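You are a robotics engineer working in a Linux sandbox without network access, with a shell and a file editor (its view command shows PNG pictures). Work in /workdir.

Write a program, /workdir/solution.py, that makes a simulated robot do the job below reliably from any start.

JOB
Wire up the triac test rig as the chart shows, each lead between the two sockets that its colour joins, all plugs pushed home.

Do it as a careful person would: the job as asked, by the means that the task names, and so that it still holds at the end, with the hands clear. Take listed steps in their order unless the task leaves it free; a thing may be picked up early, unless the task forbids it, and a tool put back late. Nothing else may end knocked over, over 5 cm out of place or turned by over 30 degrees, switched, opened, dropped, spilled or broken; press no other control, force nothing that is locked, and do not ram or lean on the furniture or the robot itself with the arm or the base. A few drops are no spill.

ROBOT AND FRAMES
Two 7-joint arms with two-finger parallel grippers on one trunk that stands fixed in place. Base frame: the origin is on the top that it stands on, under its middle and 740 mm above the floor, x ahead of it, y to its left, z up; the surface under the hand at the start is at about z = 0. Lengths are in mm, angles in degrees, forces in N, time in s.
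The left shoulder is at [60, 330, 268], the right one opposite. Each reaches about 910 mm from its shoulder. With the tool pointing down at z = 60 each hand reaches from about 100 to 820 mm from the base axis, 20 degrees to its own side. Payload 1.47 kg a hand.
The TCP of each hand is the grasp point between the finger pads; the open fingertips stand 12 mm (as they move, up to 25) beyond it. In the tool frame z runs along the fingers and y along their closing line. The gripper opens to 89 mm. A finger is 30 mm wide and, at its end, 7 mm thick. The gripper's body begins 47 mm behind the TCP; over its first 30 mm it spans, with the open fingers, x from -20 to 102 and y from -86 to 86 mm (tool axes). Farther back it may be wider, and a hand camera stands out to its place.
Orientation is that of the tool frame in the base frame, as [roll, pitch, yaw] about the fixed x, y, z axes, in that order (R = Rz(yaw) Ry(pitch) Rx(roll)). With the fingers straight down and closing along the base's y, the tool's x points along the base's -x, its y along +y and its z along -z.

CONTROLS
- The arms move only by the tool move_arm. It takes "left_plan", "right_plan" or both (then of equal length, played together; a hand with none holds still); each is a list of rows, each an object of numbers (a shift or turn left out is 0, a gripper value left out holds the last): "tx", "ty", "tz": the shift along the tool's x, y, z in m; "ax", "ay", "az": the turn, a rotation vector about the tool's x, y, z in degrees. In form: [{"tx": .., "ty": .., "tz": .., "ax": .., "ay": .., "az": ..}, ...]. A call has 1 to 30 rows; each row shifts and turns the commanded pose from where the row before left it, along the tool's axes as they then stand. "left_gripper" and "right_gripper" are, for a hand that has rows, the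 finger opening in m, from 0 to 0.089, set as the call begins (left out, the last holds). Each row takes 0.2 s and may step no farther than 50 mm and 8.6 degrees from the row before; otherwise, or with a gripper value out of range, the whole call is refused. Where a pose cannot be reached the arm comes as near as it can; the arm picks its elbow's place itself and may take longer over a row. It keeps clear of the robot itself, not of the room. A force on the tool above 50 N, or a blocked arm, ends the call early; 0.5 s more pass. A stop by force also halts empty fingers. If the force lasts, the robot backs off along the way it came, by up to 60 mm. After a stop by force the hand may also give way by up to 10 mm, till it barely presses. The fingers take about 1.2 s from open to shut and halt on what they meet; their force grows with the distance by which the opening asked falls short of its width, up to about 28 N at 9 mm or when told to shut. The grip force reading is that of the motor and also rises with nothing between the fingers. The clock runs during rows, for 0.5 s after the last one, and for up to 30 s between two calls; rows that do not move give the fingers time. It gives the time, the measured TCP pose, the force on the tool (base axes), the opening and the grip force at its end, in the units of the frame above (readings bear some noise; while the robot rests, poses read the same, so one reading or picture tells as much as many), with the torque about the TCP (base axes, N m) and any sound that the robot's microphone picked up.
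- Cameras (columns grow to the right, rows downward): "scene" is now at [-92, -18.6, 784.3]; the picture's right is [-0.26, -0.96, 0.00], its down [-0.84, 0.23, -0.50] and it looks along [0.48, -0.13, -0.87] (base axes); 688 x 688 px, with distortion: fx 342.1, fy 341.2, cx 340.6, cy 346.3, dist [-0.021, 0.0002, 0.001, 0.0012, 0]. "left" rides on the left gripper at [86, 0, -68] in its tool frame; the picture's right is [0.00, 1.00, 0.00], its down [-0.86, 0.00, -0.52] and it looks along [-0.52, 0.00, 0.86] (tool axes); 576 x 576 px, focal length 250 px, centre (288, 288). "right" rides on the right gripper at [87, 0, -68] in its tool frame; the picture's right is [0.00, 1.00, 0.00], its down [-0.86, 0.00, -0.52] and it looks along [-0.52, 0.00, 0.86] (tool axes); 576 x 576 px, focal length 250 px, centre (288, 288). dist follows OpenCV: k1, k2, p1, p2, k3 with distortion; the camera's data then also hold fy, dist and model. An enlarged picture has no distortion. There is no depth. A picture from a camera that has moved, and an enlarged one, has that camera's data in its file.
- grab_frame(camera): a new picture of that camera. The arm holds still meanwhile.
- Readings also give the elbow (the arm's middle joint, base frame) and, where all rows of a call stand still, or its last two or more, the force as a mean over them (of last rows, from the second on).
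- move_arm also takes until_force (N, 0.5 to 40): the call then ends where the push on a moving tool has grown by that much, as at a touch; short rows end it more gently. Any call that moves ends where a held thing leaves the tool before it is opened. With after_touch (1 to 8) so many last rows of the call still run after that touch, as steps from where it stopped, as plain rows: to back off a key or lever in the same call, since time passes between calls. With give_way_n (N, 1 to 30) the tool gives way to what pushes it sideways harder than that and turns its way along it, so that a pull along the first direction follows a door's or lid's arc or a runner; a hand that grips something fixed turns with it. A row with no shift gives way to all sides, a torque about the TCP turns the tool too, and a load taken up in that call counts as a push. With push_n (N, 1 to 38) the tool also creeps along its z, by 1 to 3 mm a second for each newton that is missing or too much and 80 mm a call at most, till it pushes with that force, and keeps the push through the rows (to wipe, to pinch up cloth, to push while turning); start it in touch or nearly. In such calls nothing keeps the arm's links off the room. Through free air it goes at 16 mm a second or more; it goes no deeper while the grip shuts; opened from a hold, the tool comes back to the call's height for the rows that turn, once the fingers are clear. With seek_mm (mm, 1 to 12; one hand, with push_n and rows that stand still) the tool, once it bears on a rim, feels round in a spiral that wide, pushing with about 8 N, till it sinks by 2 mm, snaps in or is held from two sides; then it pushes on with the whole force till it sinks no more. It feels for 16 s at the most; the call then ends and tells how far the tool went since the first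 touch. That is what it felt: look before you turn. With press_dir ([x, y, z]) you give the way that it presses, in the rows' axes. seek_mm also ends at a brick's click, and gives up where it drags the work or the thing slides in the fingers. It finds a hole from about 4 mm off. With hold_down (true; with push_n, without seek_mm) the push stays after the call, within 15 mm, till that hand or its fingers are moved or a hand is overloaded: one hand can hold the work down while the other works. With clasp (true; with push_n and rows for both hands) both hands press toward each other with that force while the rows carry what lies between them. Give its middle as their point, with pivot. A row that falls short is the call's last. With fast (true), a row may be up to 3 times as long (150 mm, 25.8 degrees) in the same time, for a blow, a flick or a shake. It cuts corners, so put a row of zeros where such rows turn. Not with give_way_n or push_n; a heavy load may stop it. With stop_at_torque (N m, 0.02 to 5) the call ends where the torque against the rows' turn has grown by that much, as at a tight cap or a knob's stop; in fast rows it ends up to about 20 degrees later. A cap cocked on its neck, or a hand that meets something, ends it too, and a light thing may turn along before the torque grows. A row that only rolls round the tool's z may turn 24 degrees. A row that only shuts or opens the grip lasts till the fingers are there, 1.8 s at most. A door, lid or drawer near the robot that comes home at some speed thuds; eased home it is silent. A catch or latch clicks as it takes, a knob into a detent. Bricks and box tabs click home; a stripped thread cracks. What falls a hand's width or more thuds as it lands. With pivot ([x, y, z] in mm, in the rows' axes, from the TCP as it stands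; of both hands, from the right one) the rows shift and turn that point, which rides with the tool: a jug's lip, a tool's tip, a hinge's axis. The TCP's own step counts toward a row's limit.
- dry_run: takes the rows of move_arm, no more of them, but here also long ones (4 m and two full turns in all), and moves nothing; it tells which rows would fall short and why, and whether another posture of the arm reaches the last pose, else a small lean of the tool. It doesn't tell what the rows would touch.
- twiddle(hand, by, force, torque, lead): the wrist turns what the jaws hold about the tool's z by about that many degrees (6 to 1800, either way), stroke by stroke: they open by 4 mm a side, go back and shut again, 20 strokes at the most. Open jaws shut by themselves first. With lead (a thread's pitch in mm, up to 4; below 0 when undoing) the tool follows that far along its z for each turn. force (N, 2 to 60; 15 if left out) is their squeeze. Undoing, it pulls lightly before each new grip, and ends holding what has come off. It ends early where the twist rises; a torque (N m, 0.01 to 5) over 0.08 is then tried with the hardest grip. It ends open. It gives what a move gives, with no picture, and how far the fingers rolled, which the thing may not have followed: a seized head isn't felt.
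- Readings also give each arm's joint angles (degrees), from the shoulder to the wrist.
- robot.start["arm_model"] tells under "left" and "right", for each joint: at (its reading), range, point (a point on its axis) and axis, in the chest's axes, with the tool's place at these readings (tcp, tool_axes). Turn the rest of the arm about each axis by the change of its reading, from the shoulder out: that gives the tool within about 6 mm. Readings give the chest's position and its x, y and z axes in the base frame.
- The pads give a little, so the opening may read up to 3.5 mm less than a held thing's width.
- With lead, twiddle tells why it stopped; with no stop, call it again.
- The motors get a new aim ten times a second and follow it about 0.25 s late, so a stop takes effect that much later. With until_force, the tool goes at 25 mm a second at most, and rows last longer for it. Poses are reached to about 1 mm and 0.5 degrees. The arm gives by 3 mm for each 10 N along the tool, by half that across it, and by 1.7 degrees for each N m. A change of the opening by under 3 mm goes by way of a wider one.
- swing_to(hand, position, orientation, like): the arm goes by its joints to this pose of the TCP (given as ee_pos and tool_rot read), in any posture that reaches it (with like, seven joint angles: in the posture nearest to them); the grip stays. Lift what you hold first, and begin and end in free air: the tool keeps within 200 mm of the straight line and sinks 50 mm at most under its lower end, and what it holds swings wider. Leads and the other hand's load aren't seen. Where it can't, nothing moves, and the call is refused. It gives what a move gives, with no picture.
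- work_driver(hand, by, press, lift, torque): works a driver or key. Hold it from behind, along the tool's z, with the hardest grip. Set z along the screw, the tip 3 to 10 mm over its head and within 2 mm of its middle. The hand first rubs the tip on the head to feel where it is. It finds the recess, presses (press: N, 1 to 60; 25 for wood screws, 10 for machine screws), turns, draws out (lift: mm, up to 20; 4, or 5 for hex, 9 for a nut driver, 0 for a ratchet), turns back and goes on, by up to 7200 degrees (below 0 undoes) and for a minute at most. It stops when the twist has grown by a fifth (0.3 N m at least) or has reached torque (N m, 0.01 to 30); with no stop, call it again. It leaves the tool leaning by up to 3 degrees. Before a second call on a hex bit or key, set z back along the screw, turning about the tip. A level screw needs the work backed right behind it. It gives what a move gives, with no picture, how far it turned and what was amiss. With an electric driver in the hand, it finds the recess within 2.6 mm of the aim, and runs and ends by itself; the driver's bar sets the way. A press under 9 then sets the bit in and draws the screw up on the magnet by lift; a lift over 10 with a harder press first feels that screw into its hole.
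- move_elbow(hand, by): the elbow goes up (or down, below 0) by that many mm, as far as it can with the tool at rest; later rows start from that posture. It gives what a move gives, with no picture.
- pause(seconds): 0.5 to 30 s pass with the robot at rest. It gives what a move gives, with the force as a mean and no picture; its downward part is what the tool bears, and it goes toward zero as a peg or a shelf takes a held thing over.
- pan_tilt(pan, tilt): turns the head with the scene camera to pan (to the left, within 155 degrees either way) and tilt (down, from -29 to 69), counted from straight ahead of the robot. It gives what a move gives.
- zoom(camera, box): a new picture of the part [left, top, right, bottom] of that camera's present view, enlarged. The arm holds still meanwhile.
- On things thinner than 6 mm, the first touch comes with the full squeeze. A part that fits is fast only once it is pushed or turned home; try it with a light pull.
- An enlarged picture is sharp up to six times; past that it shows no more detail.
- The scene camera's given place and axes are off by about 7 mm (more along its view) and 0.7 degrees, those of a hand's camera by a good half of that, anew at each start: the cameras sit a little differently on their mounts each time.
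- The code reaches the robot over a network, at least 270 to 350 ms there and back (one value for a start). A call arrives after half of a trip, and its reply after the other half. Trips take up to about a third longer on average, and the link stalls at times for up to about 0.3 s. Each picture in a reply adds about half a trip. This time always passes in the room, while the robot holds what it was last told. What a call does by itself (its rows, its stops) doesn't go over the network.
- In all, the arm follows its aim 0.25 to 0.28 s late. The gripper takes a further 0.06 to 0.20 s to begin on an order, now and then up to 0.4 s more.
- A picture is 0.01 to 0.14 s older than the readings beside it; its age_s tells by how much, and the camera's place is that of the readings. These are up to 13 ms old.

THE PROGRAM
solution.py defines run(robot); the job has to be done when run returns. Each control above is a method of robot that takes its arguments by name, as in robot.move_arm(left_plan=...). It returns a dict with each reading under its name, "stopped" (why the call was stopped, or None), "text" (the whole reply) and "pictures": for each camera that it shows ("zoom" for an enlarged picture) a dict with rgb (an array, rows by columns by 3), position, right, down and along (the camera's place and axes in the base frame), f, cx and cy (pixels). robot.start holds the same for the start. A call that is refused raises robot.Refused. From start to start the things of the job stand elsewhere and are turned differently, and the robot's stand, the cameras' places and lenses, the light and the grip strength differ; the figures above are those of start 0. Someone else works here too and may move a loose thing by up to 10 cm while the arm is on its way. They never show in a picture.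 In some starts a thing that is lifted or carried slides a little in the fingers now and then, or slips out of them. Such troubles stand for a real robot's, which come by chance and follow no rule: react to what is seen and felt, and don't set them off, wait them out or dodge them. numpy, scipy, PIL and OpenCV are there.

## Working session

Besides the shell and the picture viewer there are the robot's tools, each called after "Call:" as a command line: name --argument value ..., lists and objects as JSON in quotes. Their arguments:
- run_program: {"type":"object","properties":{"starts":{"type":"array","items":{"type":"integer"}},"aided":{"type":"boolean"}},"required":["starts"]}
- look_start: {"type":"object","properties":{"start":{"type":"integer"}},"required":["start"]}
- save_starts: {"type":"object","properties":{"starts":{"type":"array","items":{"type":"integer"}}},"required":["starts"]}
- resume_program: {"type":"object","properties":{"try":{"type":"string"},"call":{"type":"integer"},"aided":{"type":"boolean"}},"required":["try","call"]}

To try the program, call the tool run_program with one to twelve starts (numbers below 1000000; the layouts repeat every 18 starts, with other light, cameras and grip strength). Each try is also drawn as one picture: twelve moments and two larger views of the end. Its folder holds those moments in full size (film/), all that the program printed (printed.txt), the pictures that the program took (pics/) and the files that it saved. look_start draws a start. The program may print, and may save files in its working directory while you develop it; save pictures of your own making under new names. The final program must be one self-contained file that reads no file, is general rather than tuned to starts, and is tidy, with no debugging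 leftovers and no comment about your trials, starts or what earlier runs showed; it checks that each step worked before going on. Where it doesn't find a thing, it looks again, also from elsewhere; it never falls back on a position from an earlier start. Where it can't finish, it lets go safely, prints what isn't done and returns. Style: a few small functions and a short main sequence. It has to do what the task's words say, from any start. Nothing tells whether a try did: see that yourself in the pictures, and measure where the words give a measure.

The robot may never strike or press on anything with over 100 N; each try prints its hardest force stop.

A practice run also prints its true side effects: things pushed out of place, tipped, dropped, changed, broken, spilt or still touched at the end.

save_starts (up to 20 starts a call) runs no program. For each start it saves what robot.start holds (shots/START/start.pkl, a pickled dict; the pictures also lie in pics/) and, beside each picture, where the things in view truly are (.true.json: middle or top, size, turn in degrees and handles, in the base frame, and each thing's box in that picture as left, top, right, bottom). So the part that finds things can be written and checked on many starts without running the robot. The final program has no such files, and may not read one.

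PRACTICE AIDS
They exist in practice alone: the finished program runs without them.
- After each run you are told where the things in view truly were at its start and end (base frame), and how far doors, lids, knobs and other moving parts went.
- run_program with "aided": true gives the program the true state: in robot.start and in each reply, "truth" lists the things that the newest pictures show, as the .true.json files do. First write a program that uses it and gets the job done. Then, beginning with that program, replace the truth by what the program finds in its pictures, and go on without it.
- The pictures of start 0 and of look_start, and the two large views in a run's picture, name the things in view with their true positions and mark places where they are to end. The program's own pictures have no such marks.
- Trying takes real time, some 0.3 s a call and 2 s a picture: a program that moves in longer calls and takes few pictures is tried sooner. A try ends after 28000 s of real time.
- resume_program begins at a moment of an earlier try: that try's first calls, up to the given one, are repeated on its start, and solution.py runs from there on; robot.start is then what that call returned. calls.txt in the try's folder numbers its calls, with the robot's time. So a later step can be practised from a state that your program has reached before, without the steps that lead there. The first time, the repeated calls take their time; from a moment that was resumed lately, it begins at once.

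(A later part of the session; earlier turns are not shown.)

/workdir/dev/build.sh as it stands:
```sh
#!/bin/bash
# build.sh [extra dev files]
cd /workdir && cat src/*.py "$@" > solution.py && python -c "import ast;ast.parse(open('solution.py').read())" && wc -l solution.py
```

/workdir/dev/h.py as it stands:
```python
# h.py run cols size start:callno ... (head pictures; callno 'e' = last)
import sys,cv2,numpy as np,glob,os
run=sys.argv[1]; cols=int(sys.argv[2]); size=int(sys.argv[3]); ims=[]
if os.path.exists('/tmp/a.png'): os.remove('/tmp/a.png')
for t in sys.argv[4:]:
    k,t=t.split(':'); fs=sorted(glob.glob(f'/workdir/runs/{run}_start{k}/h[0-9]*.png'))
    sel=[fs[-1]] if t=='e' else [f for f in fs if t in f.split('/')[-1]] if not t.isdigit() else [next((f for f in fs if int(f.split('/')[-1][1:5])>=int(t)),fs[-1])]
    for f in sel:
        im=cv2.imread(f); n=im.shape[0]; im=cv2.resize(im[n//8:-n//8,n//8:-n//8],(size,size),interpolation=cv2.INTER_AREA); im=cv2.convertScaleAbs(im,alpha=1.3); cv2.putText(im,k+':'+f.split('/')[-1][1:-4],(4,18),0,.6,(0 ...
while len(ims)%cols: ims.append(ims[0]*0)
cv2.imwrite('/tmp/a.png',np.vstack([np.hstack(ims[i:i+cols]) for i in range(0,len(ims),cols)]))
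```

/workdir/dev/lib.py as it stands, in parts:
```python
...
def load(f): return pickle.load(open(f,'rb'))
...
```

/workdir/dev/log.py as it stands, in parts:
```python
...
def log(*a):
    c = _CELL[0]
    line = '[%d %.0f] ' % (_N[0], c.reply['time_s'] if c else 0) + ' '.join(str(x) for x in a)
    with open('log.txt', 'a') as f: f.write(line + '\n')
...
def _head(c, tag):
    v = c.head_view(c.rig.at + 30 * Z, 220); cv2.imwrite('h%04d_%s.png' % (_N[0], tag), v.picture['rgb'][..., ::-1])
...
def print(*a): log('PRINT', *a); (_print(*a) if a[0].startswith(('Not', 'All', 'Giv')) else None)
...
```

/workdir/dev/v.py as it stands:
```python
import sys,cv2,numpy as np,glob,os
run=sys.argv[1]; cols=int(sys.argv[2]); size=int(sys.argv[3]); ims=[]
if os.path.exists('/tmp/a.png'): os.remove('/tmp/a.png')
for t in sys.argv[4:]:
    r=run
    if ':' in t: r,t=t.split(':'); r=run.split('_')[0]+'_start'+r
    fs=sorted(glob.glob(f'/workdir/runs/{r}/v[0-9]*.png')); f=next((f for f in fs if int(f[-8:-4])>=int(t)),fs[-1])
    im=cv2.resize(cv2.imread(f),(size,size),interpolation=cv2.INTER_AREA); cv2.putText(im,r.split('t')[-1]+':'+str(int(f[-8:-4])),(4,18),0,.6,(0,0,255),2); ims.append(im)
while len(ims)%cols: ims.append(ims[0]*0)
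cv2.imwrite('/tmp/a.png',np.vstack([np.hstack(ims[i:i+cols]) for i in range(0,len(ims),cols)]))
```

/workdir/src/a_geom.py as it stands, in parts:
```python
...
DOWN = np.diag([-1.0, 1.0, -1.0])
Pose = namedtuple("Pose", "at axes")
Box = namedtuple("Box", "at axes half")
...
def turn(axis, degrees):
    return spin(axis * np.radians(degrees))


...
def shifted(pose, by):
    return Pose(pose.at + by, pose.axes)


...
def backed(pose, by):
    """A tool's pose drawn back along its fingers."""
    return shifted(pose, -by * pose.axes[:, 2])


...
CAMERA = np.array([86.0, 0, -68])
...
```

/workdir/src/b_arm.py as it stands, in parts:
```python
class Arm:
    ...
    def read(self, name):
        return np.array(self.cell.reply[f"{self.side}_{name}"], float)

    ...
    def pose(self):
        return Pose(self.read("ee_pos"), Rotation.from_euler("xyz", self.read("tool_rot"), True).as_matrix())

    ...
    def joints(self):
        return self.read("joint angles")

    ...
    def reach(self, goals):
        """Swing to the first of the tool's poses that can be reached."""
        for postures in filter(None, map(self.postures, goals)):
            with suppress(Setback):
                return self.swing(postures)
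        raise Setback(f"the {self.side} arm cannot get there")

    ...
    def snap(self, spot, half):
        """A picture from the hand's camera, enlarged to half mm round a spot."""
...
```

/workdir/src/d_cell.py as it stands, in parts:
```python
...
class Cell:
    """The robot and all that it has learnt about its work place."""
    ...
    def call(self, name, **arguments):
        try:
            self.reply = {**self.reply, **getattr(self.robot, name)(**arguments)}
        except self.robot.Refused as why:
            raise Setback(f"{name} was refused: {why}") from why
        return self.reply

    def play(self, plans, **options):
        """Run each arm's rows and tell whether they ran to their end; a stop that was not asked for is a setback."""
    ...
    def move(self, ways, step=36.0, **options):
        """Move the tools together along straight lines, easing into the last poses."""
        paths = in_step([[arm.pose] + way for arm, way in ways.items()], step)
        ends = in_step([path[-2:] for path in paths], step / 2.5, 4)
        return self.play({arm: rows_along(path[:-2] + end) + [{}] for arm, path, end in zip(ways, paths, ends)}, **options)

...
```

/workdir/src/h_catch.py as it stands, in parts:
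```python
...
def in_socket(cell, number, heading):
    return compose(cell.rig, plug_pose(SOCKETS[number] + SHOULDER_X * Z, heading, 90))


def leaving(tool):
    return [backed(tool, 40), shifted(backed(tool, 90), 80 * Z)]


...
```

View /tmp/a.png

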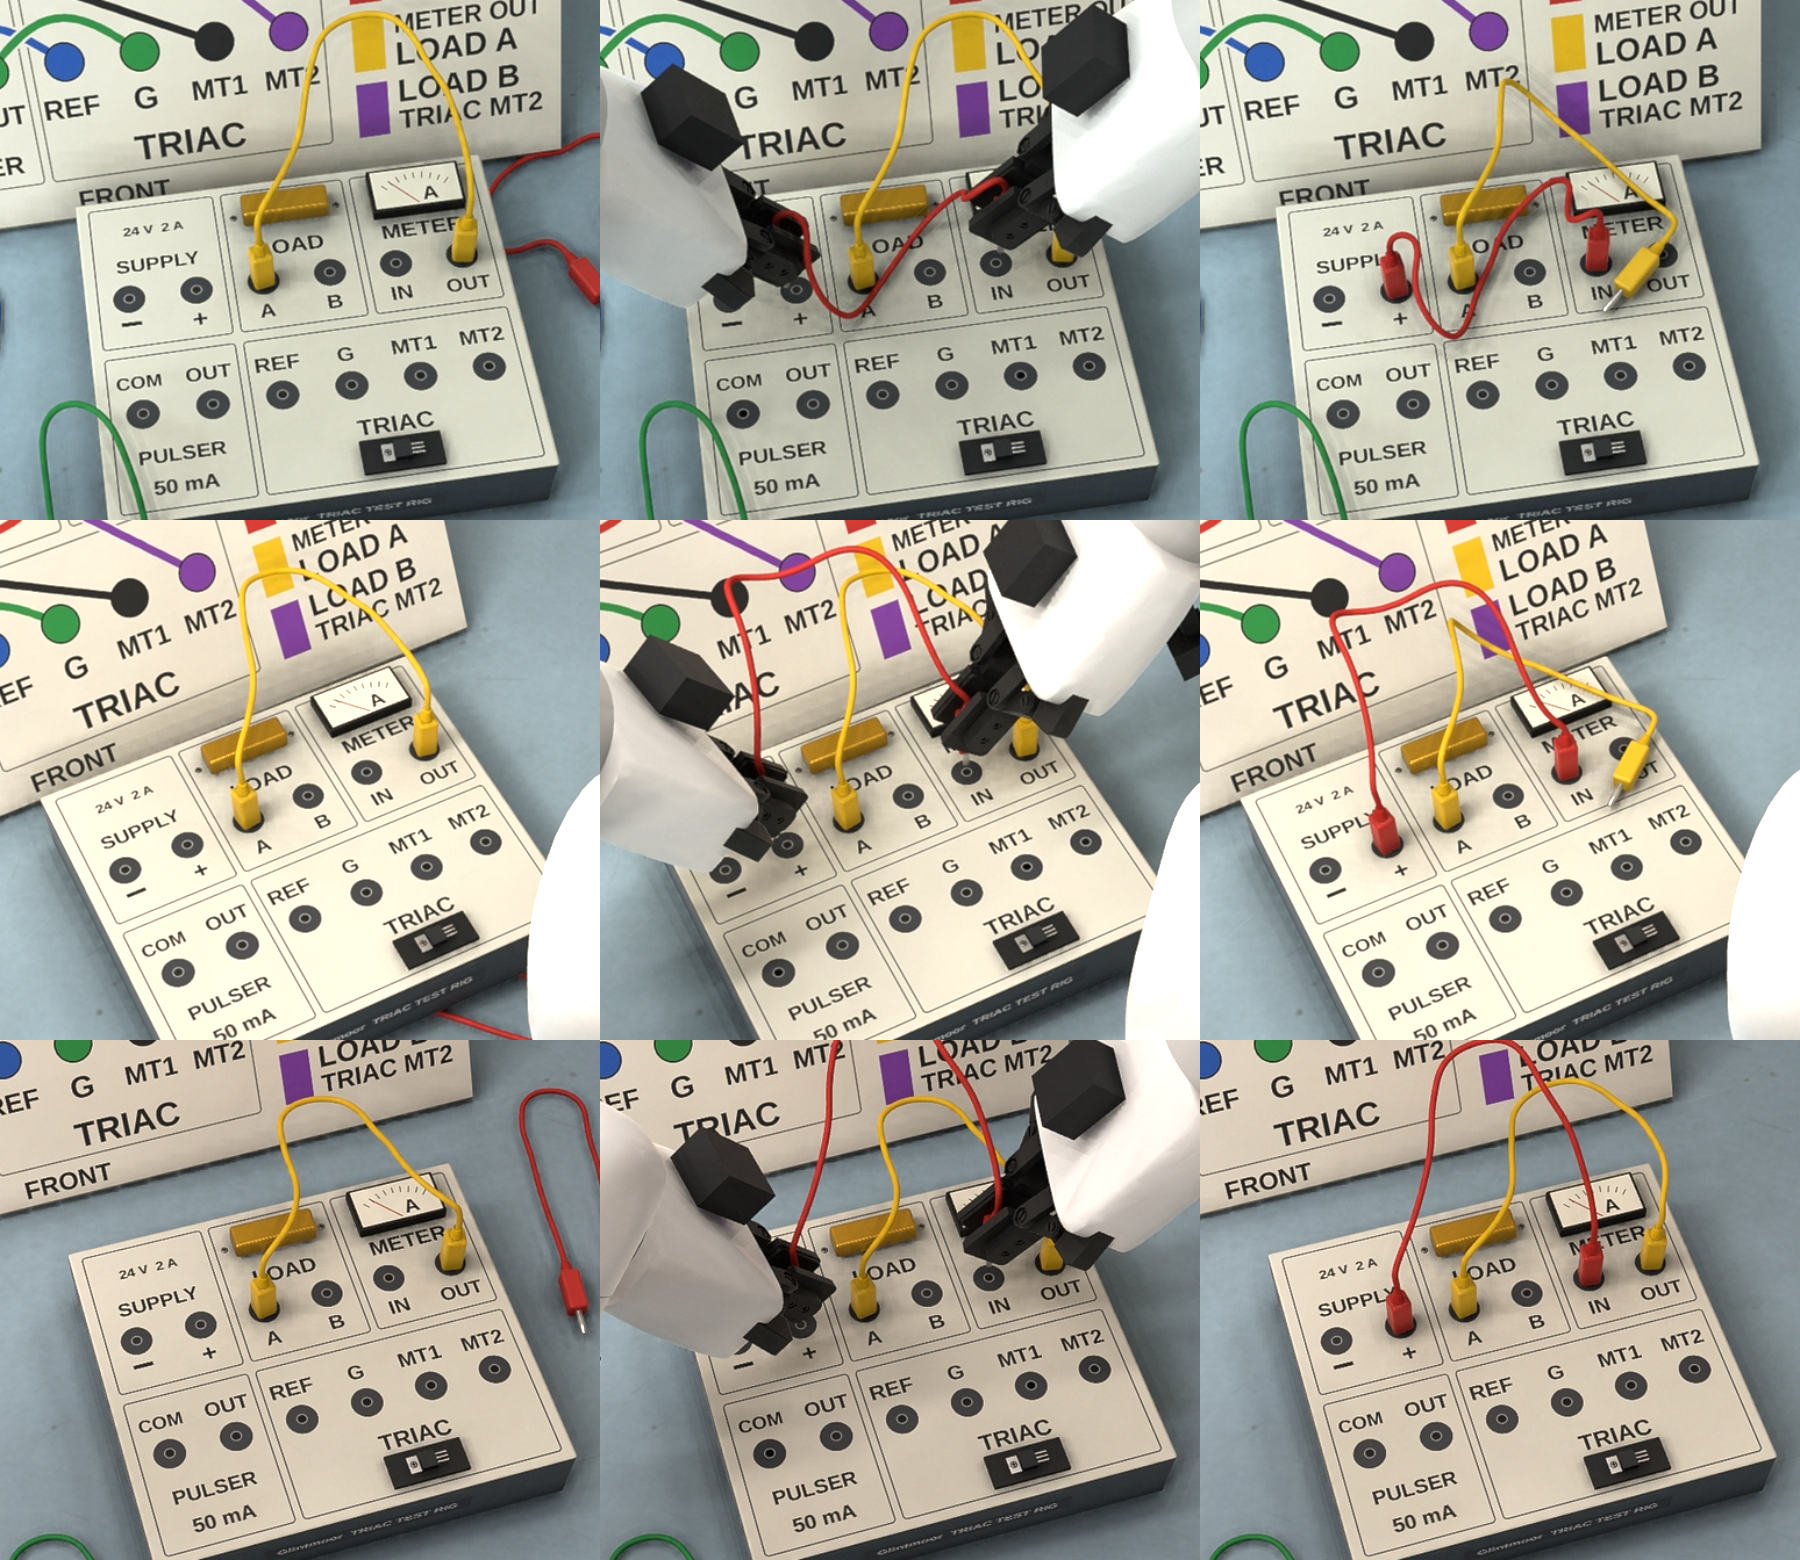

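```bash
cd /workdir; cat > dev/mkres.py <<'E'
# mkres.py run_dir  -> prints python source with restore(robot) giving a Cell
import sys,pickle,glob,numpy as np
d=pickle.load(open(sorted(glob.glob(f'/workdir/runs/{sys.argv[1]}/state_*_survey.pkl'))[0],'rb'))
L=lambda a:np.array(a).round(5).tolist()
print(f'''
def restore(robot, plugged=()):
    if 'scene' not in robot.start.get('pictures', {{}}):
        robot.start['pictures'] = robot.grab_frame(camera='scene')['pictures']
    c = Cell(robot)
    c.wall, c.wiring = {float(d['wall'])}, {d['wiring']}
    c.rig = Pose(*map(np.array, {[L(x) for x in d['rig']]}))
    c.chart = Box(*map(np.array, {[L(x) for x in d['chart']]}))
    for a, (f, w) in zip(c.arms, {[[L(x) for x in d['arms'][s]] for s in ('left','right')]}):
        a.camera_fix, a.white = np.array(f), np.array(w, np.float32)
    c.plugged = {{n: in_socket(c, n, 90) for n in plugged}}
    return c
''')
E
cat > dev/x1.py <<'E'
def _run(robot):
    c = restore(robot, (1, 2, 4, 5)); L, R = c.arms
    L.move(*leaving(L.pose), step=20)
    spot = R.pose.at - 30 * R.pose.axes[:, 2]
    _head(c, 'a')
    # camera from the left and behind
    for yaw, lean in product((-110, -90, -70), (-10, -20, 0)):
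        try:
            axes = turn(Z, yaw) @ turn(Y, -45 - lean) @ DOWN
            goal = Pose(spot - axes @ (CAMERA + 260 * np.array([-0.17, 0, 0.98])), axes)
            L.reach([goal]); log('view', yaw, lean); break
        except Setback as e: log(e)
    for k in range(6):
        L.snap(spot, 110); _head(c, 's%d' % k)
        log(k, R.pose.at, R.read('wrist_force'), R.read('ft_torque'))
        R.move(backed(R.pose, 10), until_force=5)
E
python dev/mkres.py 018_start2 > /tmp/res.py; dev/build.sh dev/log.py /tmp/res.py dev/x1.py
```

```text
1370 solution.py
```

Call:
resume_program --try "018_start2" --call 234 --aided true

```text
start 2: the program ran to its end; ended at 500 s after 28 calls; force stops 0; side effects: rig yellow lead b is still touched; rig yellow lead is still touched; picture: runs/019_start2/film.png
truly, at the start (base frame, mm): black lead middle [271.0, 172.0, 3.0]; black plug middle [195.0, 177.0, 6.0], turned -115.0 degrees; black plug middle [179.0, 143.0, 6.0], turned -115.0 degrees; blue lead middle [399.0, 116.0, 3.0]; blue plug middle [314.0, 167.0, 6.0], turned -110.0 degrees; blue plug middle [301.0, 131.0, 6.0], turned -110.0 degrees; green lead middle [278.0, 39.0, 42.0]; green plug middle [198.0, 60.0, 6.0], turned -86.0 degrees; green plug middle [201.0, 22.0, 6.0], turned -86.0 degrees; red lead middle [463.0, -273.0, 3.0]; red plug middle [389.0, -268.0, 6.0], turned -70.0 degrees; red plug middle [403.0, -304.0, 6.0], turned -70.0 degrees; yellow lead middle [306.0, -356.0, 3.0]; yellow plug middle [207.0, -342.0, 6.0], turned -87.0 degrees; yellow plug middle [209.0, -380.0, 6.0], turned -87.0 degrees; purple lead middle [362.0, -457.0, 3.0]
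truly, at the end (base frame, mm): black lead middle [271.0, 172.0, 3.0]; black plug middle [195.0, 177.0, 6.0], turned -115.0 degrees; black plug middle [179.0, 143.0, 6.0], turned -115.0 degrees; blue lead middle [399.0, 116.0, 3.0]; blue plug middle [314.0, 167.0, 6.0], turned -110.0 degrees; blue plug middle [301.0, 131.0, 6.0], turned -110.0 degrees; green lead middle [278.0, 39.0, 42.0]; green plug middle [198.0, 60.0, 6.0], turned -86.0 degrees; green plug middle [201.0, 22.0, 6.0], turned -86.0 degrees; red lead middle [397.0, -91.0, 75.0]; red plug middle [400.0, -35.0, 58.0], turned 98.0 degrees; red plug middle [397.0, -149.0, 58.0], turned 80.0 degrees; yellow lead middle [445.0, -152.0, 97.0]; yellow plug middle [399.0, -73.0, 58.0], turned -81.0 degrees; yellow plug middle [396.0, -188.0, 59.0], turned -117.0 degrees; purple lead middle [362.0, -457.0, 3.0]
```

```bash
cd /workdir; cat runs/019_start2/log.txt; python - <<'E'
import cv2,glob,numpy as np
fs=sorted(glob.glob('runs/019_start2/v0*.png'))
ims=[cv2.convertScaleAbs(cv2.resize(cv2.imread(f),(600,600)),alpha=2.0) for f in fs]
cv2.imwrite('/tmp/a.png',np.vstack([np.hstack(ims[i:i+3]) for i in (0,3)]))
E
```

```text
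[3 479] view -110 -10
[6 480] 0 [ 396.4 -157.2   78.8] [ 0.3  0.5 -0.6] [-0. -0.  0.]
[10 484] 1 [ 392.6 -163.3   77.3] [3.4 1.8 0.7] [-0.  -0.1  0. ]
[14 487] 2 [ 390.4 -168.4   83.4] [0.7 3.3 0.6] [-0.   0.   0.1]
[18 491] 3 [ 389.3 -175.5   91.7] [0.7 4.6 1.4] [ 0.1 -0.1  0.1]
[19 493]     move_arm {'until_force': 5} row 2 (right hand): the force on the tool changed by as much as was a []
[22 494] 4 [ 388.4 -176.1   94.4] [1.8 3.6 0.2] [ 0.  -0.   0.1]
[23 496]     move_arm {'until_force': 5} row 2 (right hand): the force on the tool changed by as much as was a []
[26 498] 5 [ 387.4 -176.8   95.1] [ 2.6  3.6 -1.5] [0.1 0.  0.1]
[27 500]     move_arm {'until_force': 5} row 2 (right hand): the force on the tool changed by as much as was a []
```

View /tmp/a.png

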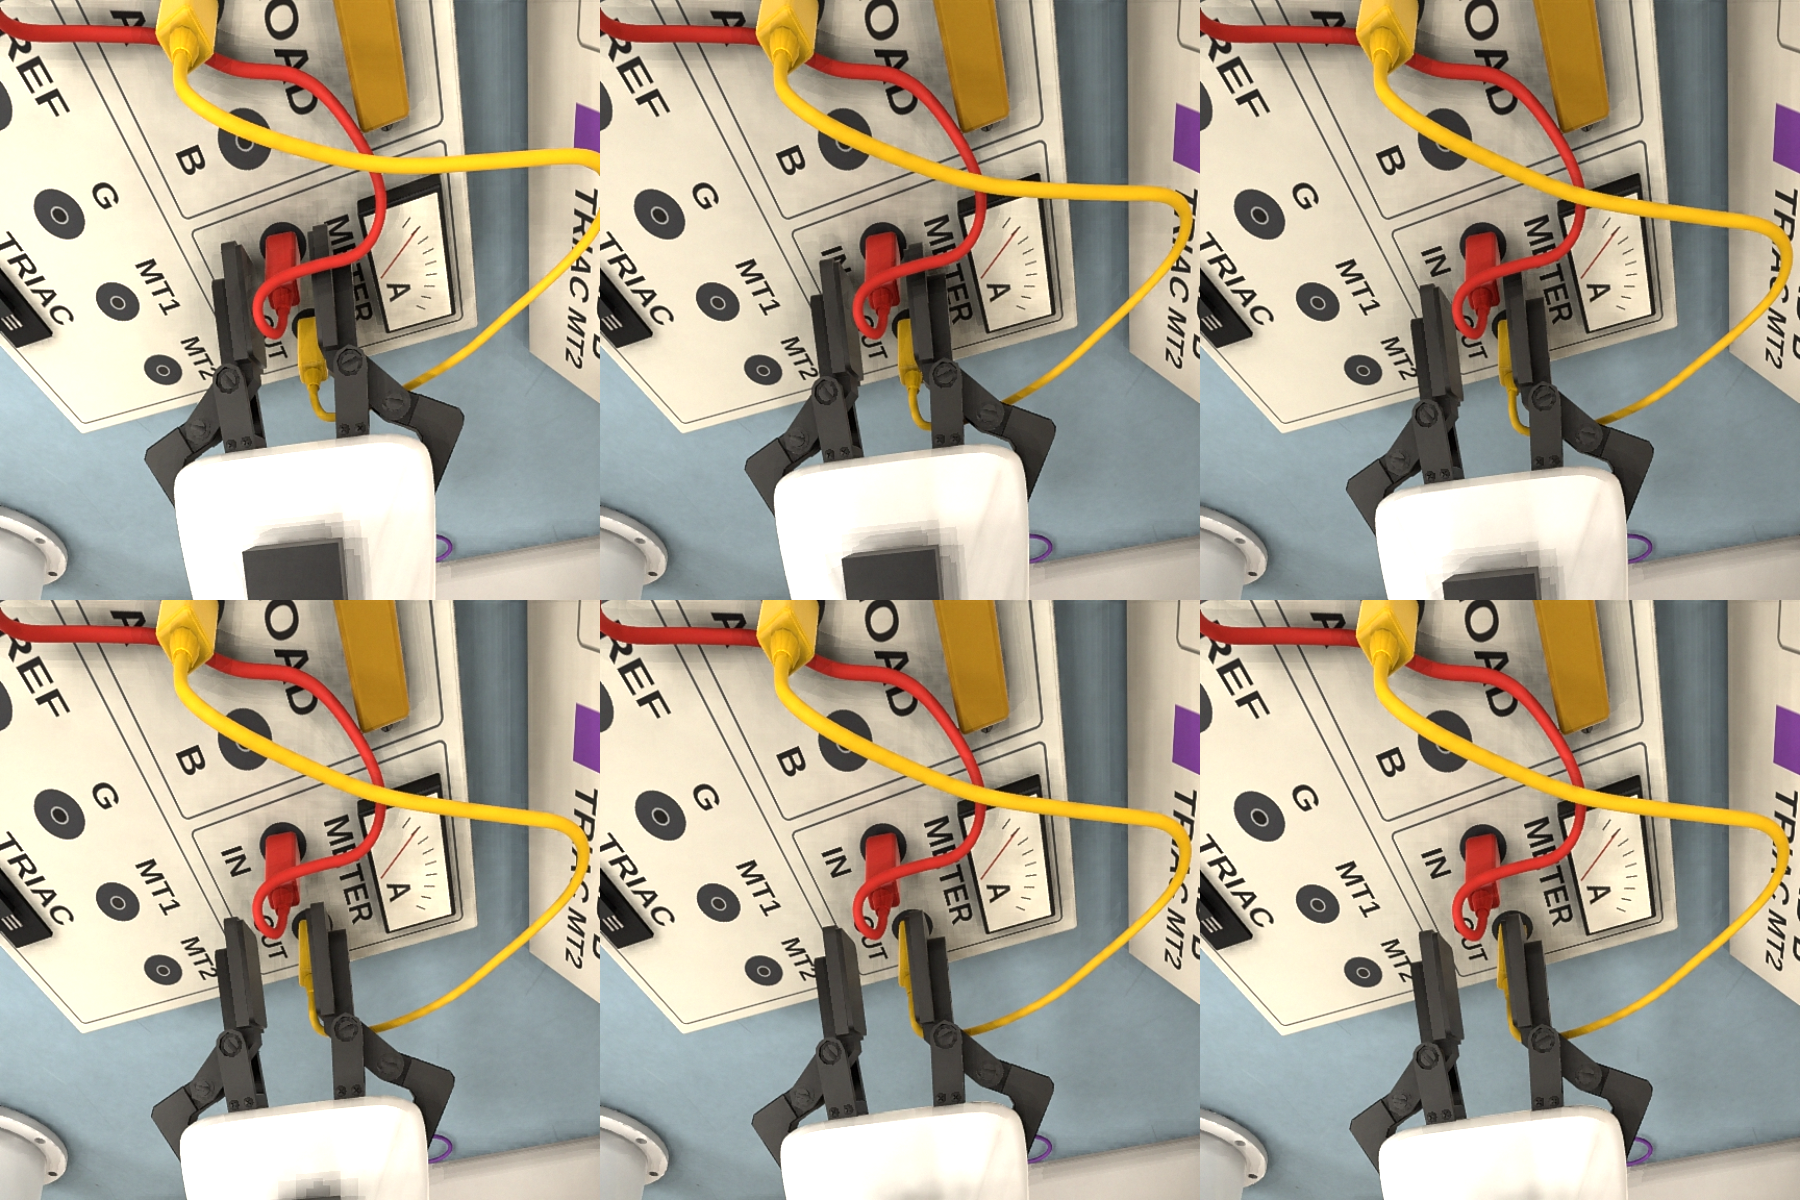

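```bash
cd /workdir; cat > dev/x1.py <<'E'
def _run(robot):
    c = restore(robot, (1, 2, 4, 5)); L, R = c.arms
    def st(t): log(t, [(a.pose.at, a.read('wrist_force'), a.read('tool_rot')) for a in c.arms])
    st('start')
    c.play({a: [{}] * 3 for a in c.arms}); st('still')
    for k in range(3):
        c.move({a: [shifted(a.pose, 3 * Z)] for a in c.arms}); st('up3')
    for k in range(8):
        c.move({a: [shifted(a.pose, 20 * Z)] for a in c.arms}, until_force=4); st('up20')
        if k % 2: _head(c, 'u%d' % k)
E
dev/build.sh dev/log.py /tmp/res.py dev/x1.py
```

```text
1364 solution.py
```

Call:
resume_program --try "018_start2" --call 234

```text
start 2: the program ran to its end; ended at 495 s after 17 calls; force stops 0; side effects: none; picture: runs/020_start2/film.png
truly, at the start (base frame, mm): black lead middle [271.0, 172.0, 3.0]; black plug middle [195.0, 177.0, 6.0], turned -115.0 degrees; black plug middle [179.0, 143.0, 6.0], turned -115.0 degrees; blue lead middle [399.0, 116.0, 3.0]; blue plug middle [314.0, 167.0, 6.0], turned -110.0 degrees; blue plug middle [301.0, 131.0, 6.0], turned -110.0 degrees; green lead middle [278.0, 39.0, 42.0]; green plug middle [198.0, 60.0, 6.0], turned -86.0 degrees; green plug middle [201.0, 22.0, 6.0], turned -86.0 degrees; red lead middle [463.0, -273.0, 3.0]; red plug middle [389.0, -268.0, 6.0], turned -70.0 degrees; red plug middle [403.0, -304.0, 6.0], turned -70.0 degrees; yellow lead middle [306.0, -356.0, 3.0]; yellow plug middle [207.0, -342.0, 6.0], turned -87.0 degrees; yellow plug middle [209.0, -380.0, 6.0], turned -87.0 degrees; purple lead middle [362.0, -457.0, 3.0]
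truly, at the end (base frame, mm): black lead middle [271.0, 172.0, 3.0]; black plug middle [195.0, 177.0, 6.0], turned -115.0 degrees; black plug middle [179.0, 143.0, 6.0], turned -115.0 degrees; blue lead middle [399.0, 116.0, 3.0]; blue plug middle [314.0, 167.0, 6.0], turned -110.0 degrees; blue plug middle [301.0, 131.0, 6.0], turned -110.0 degrees; green lead middle [278.0, 39.0, 42.0]; green plug middle [198.0, 60.0, 6.0], turned -86.0 degrees; green plug middle [201.0, 22.0, 6.0], turned -86.0 degrees; red lead middle [382.0, -90.0, 84.0]; red plug middle [400.0, -35.0, 58.0], turned 97.0 degrees; red plug middle [398.0, -149.0, 58.0], turned 80.0 degrees; yellow lead middle [451.0, -140.0, 95.0]; yellow plug middle [399.0, -72.0, 58.0], turned -81.0 degrees; yellow plug middle [397.0, -187.0, 58.0], turned -101.0 degrees; purple lead middle [362.0, -457.0, 3.0]
```

```bash
cd /workdir; sed 's/array//g' runs/020_start2/log.txt; python dev/h.py 020 4 450 2:u
```

```text
[0 473] start [(([398.6, -25.3,  79.8]), ([-0.3, -0.6, -0.1]), ([179.6,  37.9,  98.4])), (([ 396.3, -157.1,   78.8]), ([-0.1,  0.5,  0.3]), ([ 179.6,   37.1, -100. ]))]
[1 475] still [(([398.6, -25.4,  79.8]), ([-0.9, -0.6,  0. ]), ([179.6,  37.9,  98.4])), (([ 396.3, -157.1,   78.8]), ([-0.1,  0.7,  0.4]), ([ 179.6,   37.1, -100. ]))]
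[2 476] up3 [(([398.3, -25.3,  82.8]), ([ 0.2, -0.5,  0. ]), ([179.6,  37.9,  98.4])), (([ 396.3, -156.7,   76.9]), ([ 2. ,  0.4, 11.8]), ([ 179.7,   36.9, -100.4]))]
[3 477] up3 [(([398.4, -25.5,  85.3]), ([-0.7,  0.7, -0.3]), ([179.6,  37.9,  98.4])), (([ 394.4, -157.5,   77.2]), ([2. , 1.3, 4.6]), ([ 179.5,   37. , -100.4]))]
[4 478] up3 [(([398.3, -26.7,  87.9]), ([ 0.5, -0.5, -0.6]), ([179.6,  37.9,  98.4])), (([ 392.5, -158. ,   77.3]), ([-0.1,  0.6,  0.5]), ([ 178.9,   36.8, -100.8]))]
[5 480] up20 [(([398.1, -26.2, 107.6]), ([ 0.3,  1. , -0.7]), ([179.6,  37.8,  98.4])), (([ 391.7, -157.8,   96.1]), ([ 0.2, -0.5,  0.1]), ([ 178.9,   36.8, -100.8]))]
[6 482] up20 [(([397.9, -26.3, 127.6]), ([-0.8, -0.3,  0.1]), ([179.6,  37.8,  98.4])), (([ 391.5, -158.6,  116.7]), ([0.2, 0. , 0. ]), ([ 178.9,   36.8, -100.8]))]
[8 484] up20 [(([397.3, -25.2, 148.8]), ([-0.8, -0.3,  0.1]), ([179.6,  37.9,  98.5])), (([ 394.2, -158.9,  137.2]), ([ 0. ,  0.6, -0.4]), ([ 179. ,   36.8, -100.8]))]
[9 486] up20 [(([396.2, -24.2, 168.2]), ([ 0.7,  0. , -0.9]), ([179.6,  37.9,  98.5])), (([ 393.4, -157.7,  156.5]), ([-0.6,  1.5,  0.9]), ([ 178.9,   36.9, -100.8]))]
[11 489] up20 [(([396.8, -23.6, 188.2]), ([ 0.4, -0.2,  0. ]), ([179.6,  37.9,  98.4])), (([ 393.1, -157.1,  178.5]), ([0.5, 0.7, 0.2]), ([ 179. ,   36.9, -100.8]))]
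[12 491] up20 [(([397.6, -24.6, 208.5]), ([0.4, 0.4, 0. ]), ([179.6,  37.9,  98.4])), (([ 392.5, -157.2,  197.3]), ([-0.1,  1. , -0.3]), ([ 179. ,   36.9, -100.8]))]
[14 493] up20 [(([398.8, -24.8, 228.6]), ([ 0.8,  0.3, -0.2]), ([179.6,  37.9,  98.4])), (([ 391.8, -157.2,  217.8]), ([ 0.6,  0.6, -0.2]), ([ 178.9,   36.8, -100.8]))]
[15 495] up20 [(([400. , -23.8, 248.6]), ([-0.3, -0.2,  0.2]), ([179.6,  37.9,  98.4])), (([ 392.7, -157. ,  237.7]), ([ 0. ,  0.4, -0.2]), ([ 178.9,   36.8, -100.8]))]
```

View /tmp/a.png

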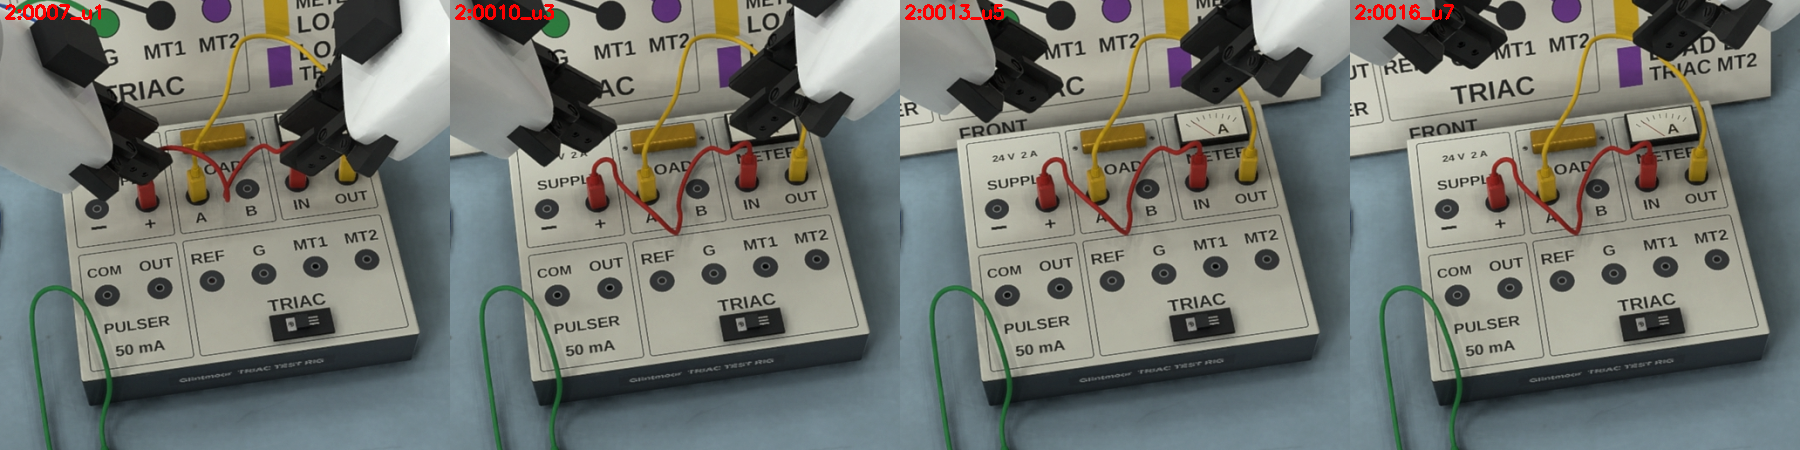

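```bash
cd /workdir
cat > dev/x1.py <<'E'
def _run(robot):
    c = restore(robot, (1, 2, 4, 5)); L, R = c.arms
    def st(t): log(t, [(a.pose.at, a.read('wrist_force'), a.read('tool_rot')) for a in c.arms])
    st('start')
    r = c.call('swing_to', hand='right', position=R.read('ee_pos').tolist(), orientation=R.read('tool_rot').tolist(), like=R.joints.tolist()); st('swing'); log(r['text'][:300])
    for k in range(3):
        c.move({a: [shifted(a.pose, 3 * Z)] for a in c.arms}); st('up3')
    c.move({a: [shifted(a.pose, 160 * Z)] for a in c.arms}, until_force=4); st('up')
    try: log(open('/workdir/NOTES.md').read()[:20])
    except Exception as e: log(e)
E
dev/build.sh dev/log.py /tmp/res.py dev/x1.py; for k in 1 2 3 14; do echo == $k; awk '/LEAD black/{f=1} f' runs/018_start$k/log.txt | head -14 | cut -c1-170; done
```

```text
1364 solution.py
== 1
[346 717] LEAD black [1, 2, 3, 4, 5, 11]
[346 717]   glance [273. 244.   0.]
[352 731]   plug black [273. 245.   3.] h164 crowd 0.00 ['0349', '0352'] err [ 0.8  0.6 -3.2] tilt 89/90 yaw 74/74
[352 731]   plug black [262. 208.   3.] h164 crowd 0.00 ['0349', '0352'] err [ 0.7  0.2 -3.2] tilt 89/90 yaw 74/74
[352 731]   PICK 0.3s left None
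[353 739]   PICK 0.3s right None
[353 739]   glance [ 293.  -210.6    0. ]
[359 748]   settle none black [ 273. -217.   28.] h177 ['0356', '0359']
[359 748]   settle none black [ 271. -130.   52.] h87 ['0356', '0359']
[359 748]   settle none black [ 271. -143.   58.] h280 ['0356', '0359']
[359 748]   settle none black [ 325. -148.   44.] h203 ['0356', '0359']
[359 748]   settle none black [328. -73.  42.] h161 ['0356', '0359']
[359 748]   glance [ 280.  -357.1    0. ]
[365 760]   settle none black [ 263. -224.   49.] h168 ['0362', '0365']
== 2
[317 646] LEAD black [1, 2, 3, 4, 5, 11]
[317 646]   glance [198. 175.   0.]
[323 655]   plug black [183. 142.   6.] h156 crowd 0.00 ['0320', '0323'] err [ 0.2 -0.1  0. ] tilt 90/90 yaw 66/65
[323 655]   plug black [199. 176.   6.] h155 crowd 0.00 ['0320', '0323'] err [ 0.2 -0.5  0. ] tilt 90/90 yaw 65/65
[323 655]   settle none black [265. 319.  -3.] h331 ['0320', '0323']
[323 655]   PICK 2.0s left ('[183. 142.   6.] h156', 'toolz', [0.42, 0.0, -0.91], 'q', array([  99.,  -27.,  -51.,  141.,   -8.,   80., -146.]))
[328 667]   plug black [183. 141.   6.] h156 crowd 0.00 ['0320', '0323', '0328'] err [ 0.1 -0.   0. ] tilt 90/90 yaw 66/65
[331 673]   gripped 12.0 27.5 F [-0.8 -0.9  0.5]
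[331 673]  CATCH right
[344 711]   hanging 0.6s [423. -12. 188.] h334 [0.97, 0.96, 0.75] ['0338', '0341', '0344'] err [-0.4  1.2 -0.5] tilt 23/23 yaw 65/65
[344 711]   plan 0.3s -30 [408. -17. 188.] h304 awk 1
[350 722]    swivel right [ 23.   6. -18.   1.  -6.  -6.   5.] [ 0.1 -0.3  0.3]
[356 730]   hanging 0.6s [415. -16. 188.] h305 [0.97, 0.84, 0.9] ['0349', '0353', '0356'] err [ 0.6  0.4 -0.9] tilt 22/22 yaw 36/36
[356 730]   plan 0.1s 0 [415. -16. 188.] h305 awk 1
== 3
[283 585] LEAD black [1, 2, 3, 4, 5, 11]
[283 585]   glance [189. 223.   0.]
[290 595]   plug black [173. 256.   4.] h208 crowd 0.00 ['0287', '0290'] err [-0.2 -0.3 -2.2] tilt 88/90 yaw 28/28
[290 595]   plug black [191. 223.   4.] h208 crowd 0.00 ['0287', '0290'] err [-0.4 -0.7 -2.3] tilt 89/90 yaw 28/28
[290 595]   settle none black [326. 321.  -5.] h108 ['0287', '0290']
[291 598]   PICK 2.6s left ('[173. 256.   4.] h208', 'toolz', [0.71, 0.0, -0.71], 'q', array([  48.,  -27.,  -53.,  148.,    1.,   87., -147.]))
[296 607]   plug black [173. 256.   4.] h208 crowd 0.00 ['0287', '0290', '0296'] err [-0.3 -0.3 -2. ] tilt 89/90 yaw 28/28
[299 614]   gripped 11.8 27.8 F [-0.1  0.   0. ]
[299 614]  CATCH right
[311 651]    swivel right [ 19.  -2. -22.  -0.   3.   2.  -3.] [0.2 0.  0.3]
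[314 655]   hanging 1.1s [273. -10.  45.] h127 [0.23, 0.86, 0.25] ['0307', '0310', '0314'] no truth
[314 655] PRINT black lead: the plug hangs turned out of the hand's reach
[316 662]  CATCH right
[324 673]    swivel right [ 19.  -1. -21.  -0.   3.   2.  -3.] [ 0.1 -0.3 -0.4]
== 14
[296 620] LEAD black [1, 2, 3, 4, 5, 11]
[296 620]   glance [198.  218.5   0. ]
[302 633]   plug black [200. 219.   4.] h162 crowd 0.00 ['0299', '0302'] err [-0.2  0.7 -2.2] tilt 90/90 yaw 72/72
[302 633]   plug black [188. 183.   4.] h162 crowd 0.00 ['0299', '0302'] err [ 0.4  1.3 -2.4] tilt 89/90 yaw 72/72
[302 633]   PICK 0.2s left ('[200. 219.   4.] h162', 'toolz', [0.42, 0.0, -0.91], 'q', array([  77.,  -33.,  -44.,  146.,  -12.,   83., -151.]))
[307 647]   plug black [200. 219.   4.] h162 crowd 0.00 ['0299', '0302', '0307'] err [-0.4  0.7 -2.3] tilt 90/90 yaw 72/72
[309 652]     move_arm {'until_force': 5} row 3 (left hand): the force on the tool changed by as much as was as []
[311 655]   gripped 12.1 21.0 F [ 0.  -0.2  0.1]
[311 655]  CATCH right
[324 693]   hanging 1.1s [365.   6.  46.] h110 [0.35, 0.85, 0.23] ['0318', '0321', '0324'] no truth
[324 693] PRINT black lead: the plug hangs turned out of the hand's reach
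[326 706]  CATCH right
[336 719]   hanging 1.2s [365.   6.  47.] h104 [0.49, 0.86, 0.22] ['0330', '0333', '0336'] no truth
[336 719] PRINT black lead: the plug hangs turned out of the hand's reach
```

Call:
resume_program --try "018_start2" --call 234

```text
start 2: the program ran to its end; ended at 486 s after 6 calls; force stops 0; side effects: none; picture: runs/021_start2/film.png
truly, at the start (base frame, mm): black lead middle [271.0, 172.0, 3.0]; black plug middle [195.0, 177.0, 6.0], turned -115.0 degrees; black plug middle [179.0, 143.0, 6.0], turned -115.0 degrees; blue lead middle [399.0, 116.0, 3.0]; blue plug middle [314.0, 167.0, 6.0], turned -110.0 degrees; blue plug middle [301.0, 131.0, 6.0], turned -110.0 degrees; green lead middle [278.0, 39.0, 42.0]; green plug middle [198.0, 60.0, 6.0], turned -86.0 degrees; green plug middle [201.0, 22.0, 6.0], turned -86.0 degrees; red lead middle [463.0, -273.0, 3.0]; red plug middle [389.0, -268.0, 6.0], turned -70.0 degrees; red plug middle [403.0, -304.0, 6.0], turned -70.0 degrees; yellow lead middle [306.0, -356.0, 3.0]; yellow plug middle [207.0, -342.0, 6.0], turned -87.0 degrees; yellow plug middle [209.0, -380.0, 6.0], turned -87.0 degrees; purple lead middle [362.0, -457.0, 3.0]
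truly, at the end (base frame, mm): black lead middle [271.0, 172.0, 3.0]; black plug middle [195.0, 177.0, 6.0], turned -115.0 degrees; black plug middle [179.0, 143.0, 6.0], turned -115.0 degrees; blue lead middle [399.0, 116.0, 3.0]; blue plug middle [314.0, 167.0, 6.0], turned -110.0 degrees; blue plug middle [301.0, 131.0, 6.0], turned -110.0 degrees; green lead middle [278.0, 39.0, 42.0]; green plug middle [198.0, 60.0, 6.0], turned -86.0 degrees; green plug middle [201.0, 22.0, 6.0], turned -86.0 degrees; red lead middle [383.0, -91.0, 82.0]; red plug middle [400.0, -35.0, 58.0], turned 97.0 degrees; red plug middle [398.0, -149.0, 58.0], turned 80.0 degrees; yellow lead middle [452.0, -140.0, 99.0]; yellow plug middle [399.0, -72.0, 58.0], turned -81.0 degrees; yellow plug middle [397.0, -187.0, 58.0], turned -101.0 degrees; purple lead middle [362.0, -457.0, 3.0]
```

```bash
cd /workdir; sed 's/array//g' runs/021_start2/log.txt
```

```text
[0 473] start [(([398.6, -25.3,  79.8]), ([-0.3, -0.6, -0.1]), ([179.6,  37.9,  98.4])), (([ 396.3, -157.1,   78.8]), ([-0.1,  0.5,  0.3]), ([ 179.6,   37.1, -100. ]))]
[1 474] swing [(([398.6, -25.4,  79.8]), ([-0.9, -0.6,  0. ]), ([179.6,  37.9,  98.4])), (([ 396.3, -157.1,   78.8]), ([-0.2,  0.3, -0.1]), ([ 179.6,   37.1, -100. ]))]
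[1 474] time_s: 474.3
left_ee_pos: [398.6, -25.4, 79.8]
left_tool_rot: [179.6, 37.9, 98.4]
left_wrist_force: [-0.9, -0.6, 0.0]
left_ft_torque: [0.05, 0.0, -0.01]
left_opening: 23.8
left_gripper_force: 0.0
left_joint angles: [15.3, 12.1, 29.7, 137.3, 86.1, 16.3, 60.1]
left_elbow: [154.9, 273.8, 545.3]
right_
[2 476] up3 [(([398.4, -25.3,  83. ]), ([-0.4,  0. , -0.3]), ([179.6,  37.9,  98.4])), (([ 396.3, -156.9,   82.1]), ([0.2, 0.2, 0.3]), ([ 179.6,   37.1, -100. ]))]
[3 477] up3 [(([399.4, -25.7,  86.4]), ([ 1.2, -0.4,  0.2]), ([179.6,  37.9,  98.4])), (([ 396.4, -157. ,   85. ]), ([0.6, 0.2, 0.3]), ([ 179.6,   37.1, -100. ]))]
[4 478] up3 [(([399.3, -25.8,  88.7]), ([-0.5,  0.3, -0.7]), ([179.7,  37.9,  98.5])), (([ 396. , -157.9,   88.2]), ([-0.8, -0.7,  0.7]), ([ 179.6,   37.1, -100. ]))]
[5 486] up [(([396.7, -24.8, 248.7]), ([0.1, 0.5, 0. ]), ([179.6,  37.9,  98.4])), (([ 395.5, -159.9,  247.3]), ([-0.1,  0.7, -0.2]), ([ 179.7,   37.1, -100. ]))]
[5 486] # NOTES (dev). deadl
```

```bash
cd /workdir; for k in 1 5; do echo == $k; awk '/LEAD black/{f=1} f' runs/018_start$k/log.txt | grep -E "hanging|CATCH|plan|PRINT" | head -22 | cut -c1-170; done;  awk '/LEAD black/{f=1} f' runs/018_start2/log.txt | sed -n 15,30p | cut -c1-170;  python dev/v.py 018_start3 6 320 3:307 3:310 3:314 14:318 14:321 14:324 2:338 2:341 2:344 2:364 2:367 2:381 1:430 1:434 1:437 5:398 5:402 5:405
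```

```text
== 1
[402 836]  CATCH right
[415 871]   hanging 0.8s [408. -26. 178.] h273 [0.91, 0.95, 0.86] ['0409', '0412', '0415'] err [ 0.   0.5 -0.9] tilt 3/3 yaw 3/2
[415 871]   plan 0.1s 0 [408. -26. 178.] h273 awk 18
[418 876]   hanging 0.4s [408. -26. 178.] h273 [0.9, 0.94, 0.89, 0.89] ['0409', '0412', '0415', '0418'] err [ 0.2  0.5 -0.9] tilt 3/3 yaw 3/2
[428 893]  CATCH left
[438 910]   hanging 1.1s [322. -42.  43.] h246 [0.65, 0.86, 0.35] ['0432', '0435', '0438'] no truth
[438 910] PRINT black lead: the plug hangs turned out of the hand's reach
[440 925]  CATCH left
[450 938]   hanging 1.0s [322. -42.  43.] h246 [0.64, 0.88, 0.34] ['0444', '0447', '0450'] no truth
[450 938] PRINT black lead: the plug hangs turned out of the hand's reach
[452 952]  CATCH left
[462 966]   hanging 1.0s [322. -42.  42.] h246 [0.67, 0.9, 0.33] ['0456', '0459', '0462'] no truth
[462 966] PRINT black lead: the plug hangs turned out of the hand's reach
[464 980]  CATCH left
[474 994]   hanging 1.0s [322. -42.  43.] h246 [0.65, 0.89, 0.34] ['0468', '0471', '0474'] no truth
[474 994] PRINT black lead: the plug hangs turned out of the hand's reach
[476 1008]  CATCH left
[486 1021]   hanging 1.0s [322. -42.  43.] h246 [0.63, 0.88, 0.33] ['0480', '0483', '0486'] no truth
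[486 1021] PRINT black lead: the plug hangs turned out of the hand's reach
[488 1035]  CATCH left
[498 1048]   hanging 1.0s [322. -41.  43.] h247 [0.67, 0.87, 0.33] ['0492', '0495', '0498'] no truth
[498 1048] PRINT black lead: the plug hangs turned out of the hand's reach
== 5
[302 613]  CATCH right
[315 653]   hanging 1.4s [406. -14. 171.] h263 [0.88, 0.9, 0.77] ['0309', '0312', '0315'] err [-0.1 -0.2 -0.7] tilt 3/4 yaw 83/83
[315 653]   plan 0.1s 0 [406. -14. 171.] h263 awk 11
[318 659]   hanging 0.4s [406. -14. 171.] h264 [0.86, 0.92, 0.85, 0.79] ['0309', '0312', '0315', '0318'] err [-0.1 -0.2 -0.7] tilt 3/4 yaw 84/83
[328 677]  CATCH left
[338 690]   hanging 0.9s [417. -20. 186.] h61 [0.86, 0.76, 0.88] ['0332', '0335', '0338'] err [-0.3 -0.1  0.2] tilt 35/36 yaw 61/61
[338 690]   plan 0.1s 0 [417. -20. 186.] h61 awk 4
[341 696]   hanging 0.4s [417. -20. 186.] h61 [0.88, 0.84, 0.92, 0.98] ['0332', '0335', '0338', '0341'] err [ 0.  -0.1  0.1] tilt 35/36 yaw 60/61
[359 743] PRINT black lead: a plug does not go home
[362 751]  CATCH left
[372 765]   hanging 0.7s [415. -24. 186.] h61 [0.89, 0.81, 0.89] ['0366', '0369', '0372'] err [ 0.  -0.4  0.5] tilt 36/36 yaw 61/61
[372 765]   plan 0.1s 0 [415. -24. 186.] h61 awk 4
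[375 770]   hanging 0.5s [414. -24. 186.] h62 [0.88, 0.86, 0.91, 0.96] ['0366', '0369', '0372', '0375'] err [ 0.5 -0.3  0.5] tilt 36/36 yaw 61/61
[393 817] PRINT black lead: a plug does not go home
[396 825]  CATCH left
[406 839]   hanging 1.3s [387. -60.  50.] h57 [0.2, 0.08, 0.04] ['0400', '0403', '0406'] no truth
[406 839] PRINT black lead: the plug hangs turned out of the hand's reach
[408 853]  CATCH left
[418 868]   hanging 1.0s [387. -64.  42.] h102 [0.58, 0.78, 0.29] ['0412', '0415', '0418'] no truth
[418 868] PRINT black lead: the plug hangs turned out of the hand's reach
[420 882]  CATCH left
[430 896]   hanging 0.9s [387. -64.  42.] h263 [0.76, 0.85, 0.32] ['0424', '0427', '0430'] no truth
[359 735]   hanging 0.4s [415. -17. 188.] h305 [0.96, 0.91, 0.91, 0.94] ['0349', '0353', '0356', '0359'] err [ 0.6  0.3 -0.7] tilt 22/22 yaw 36/36
[366 744]   INHAND caught back 0.2 right err [ 0.1 -0.6  0.3] tilt 22/22 yaw 36/37 open 11.9 28.1
[366 744]  HANDOVER left
[369 752]  CATCH left
[379 767]   hanging 0.7s [374. -37. 181.] h32 [0.97, 0.95, 0.83] ['0373', '0376', '0379'] err [ 0.7 -0.7 -0.4] tilt 29/29 yaw 40/39
[379 767]   plan 0.2s 120 [422. -76. 181.] h70 awk 1
[387 780] PRINT black lead: the hand cannot get round the hanging plug
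[388 784]  CATCH left
[395 792] PRINT black lead: the hand cannot get round the hanging plug
[396 795]  CATCH left
[403 803] PRINT black lead: the hand cannot get round the hanging plug
[404 806]  CATCH left
[411 814] PRINT black lead: the hand cannot get round the hanging plug
[412 817]  CATCH left
[419 825] PRINT black lead: the hand cannot get round the hanging plug
[420 829]  CATCH left
```

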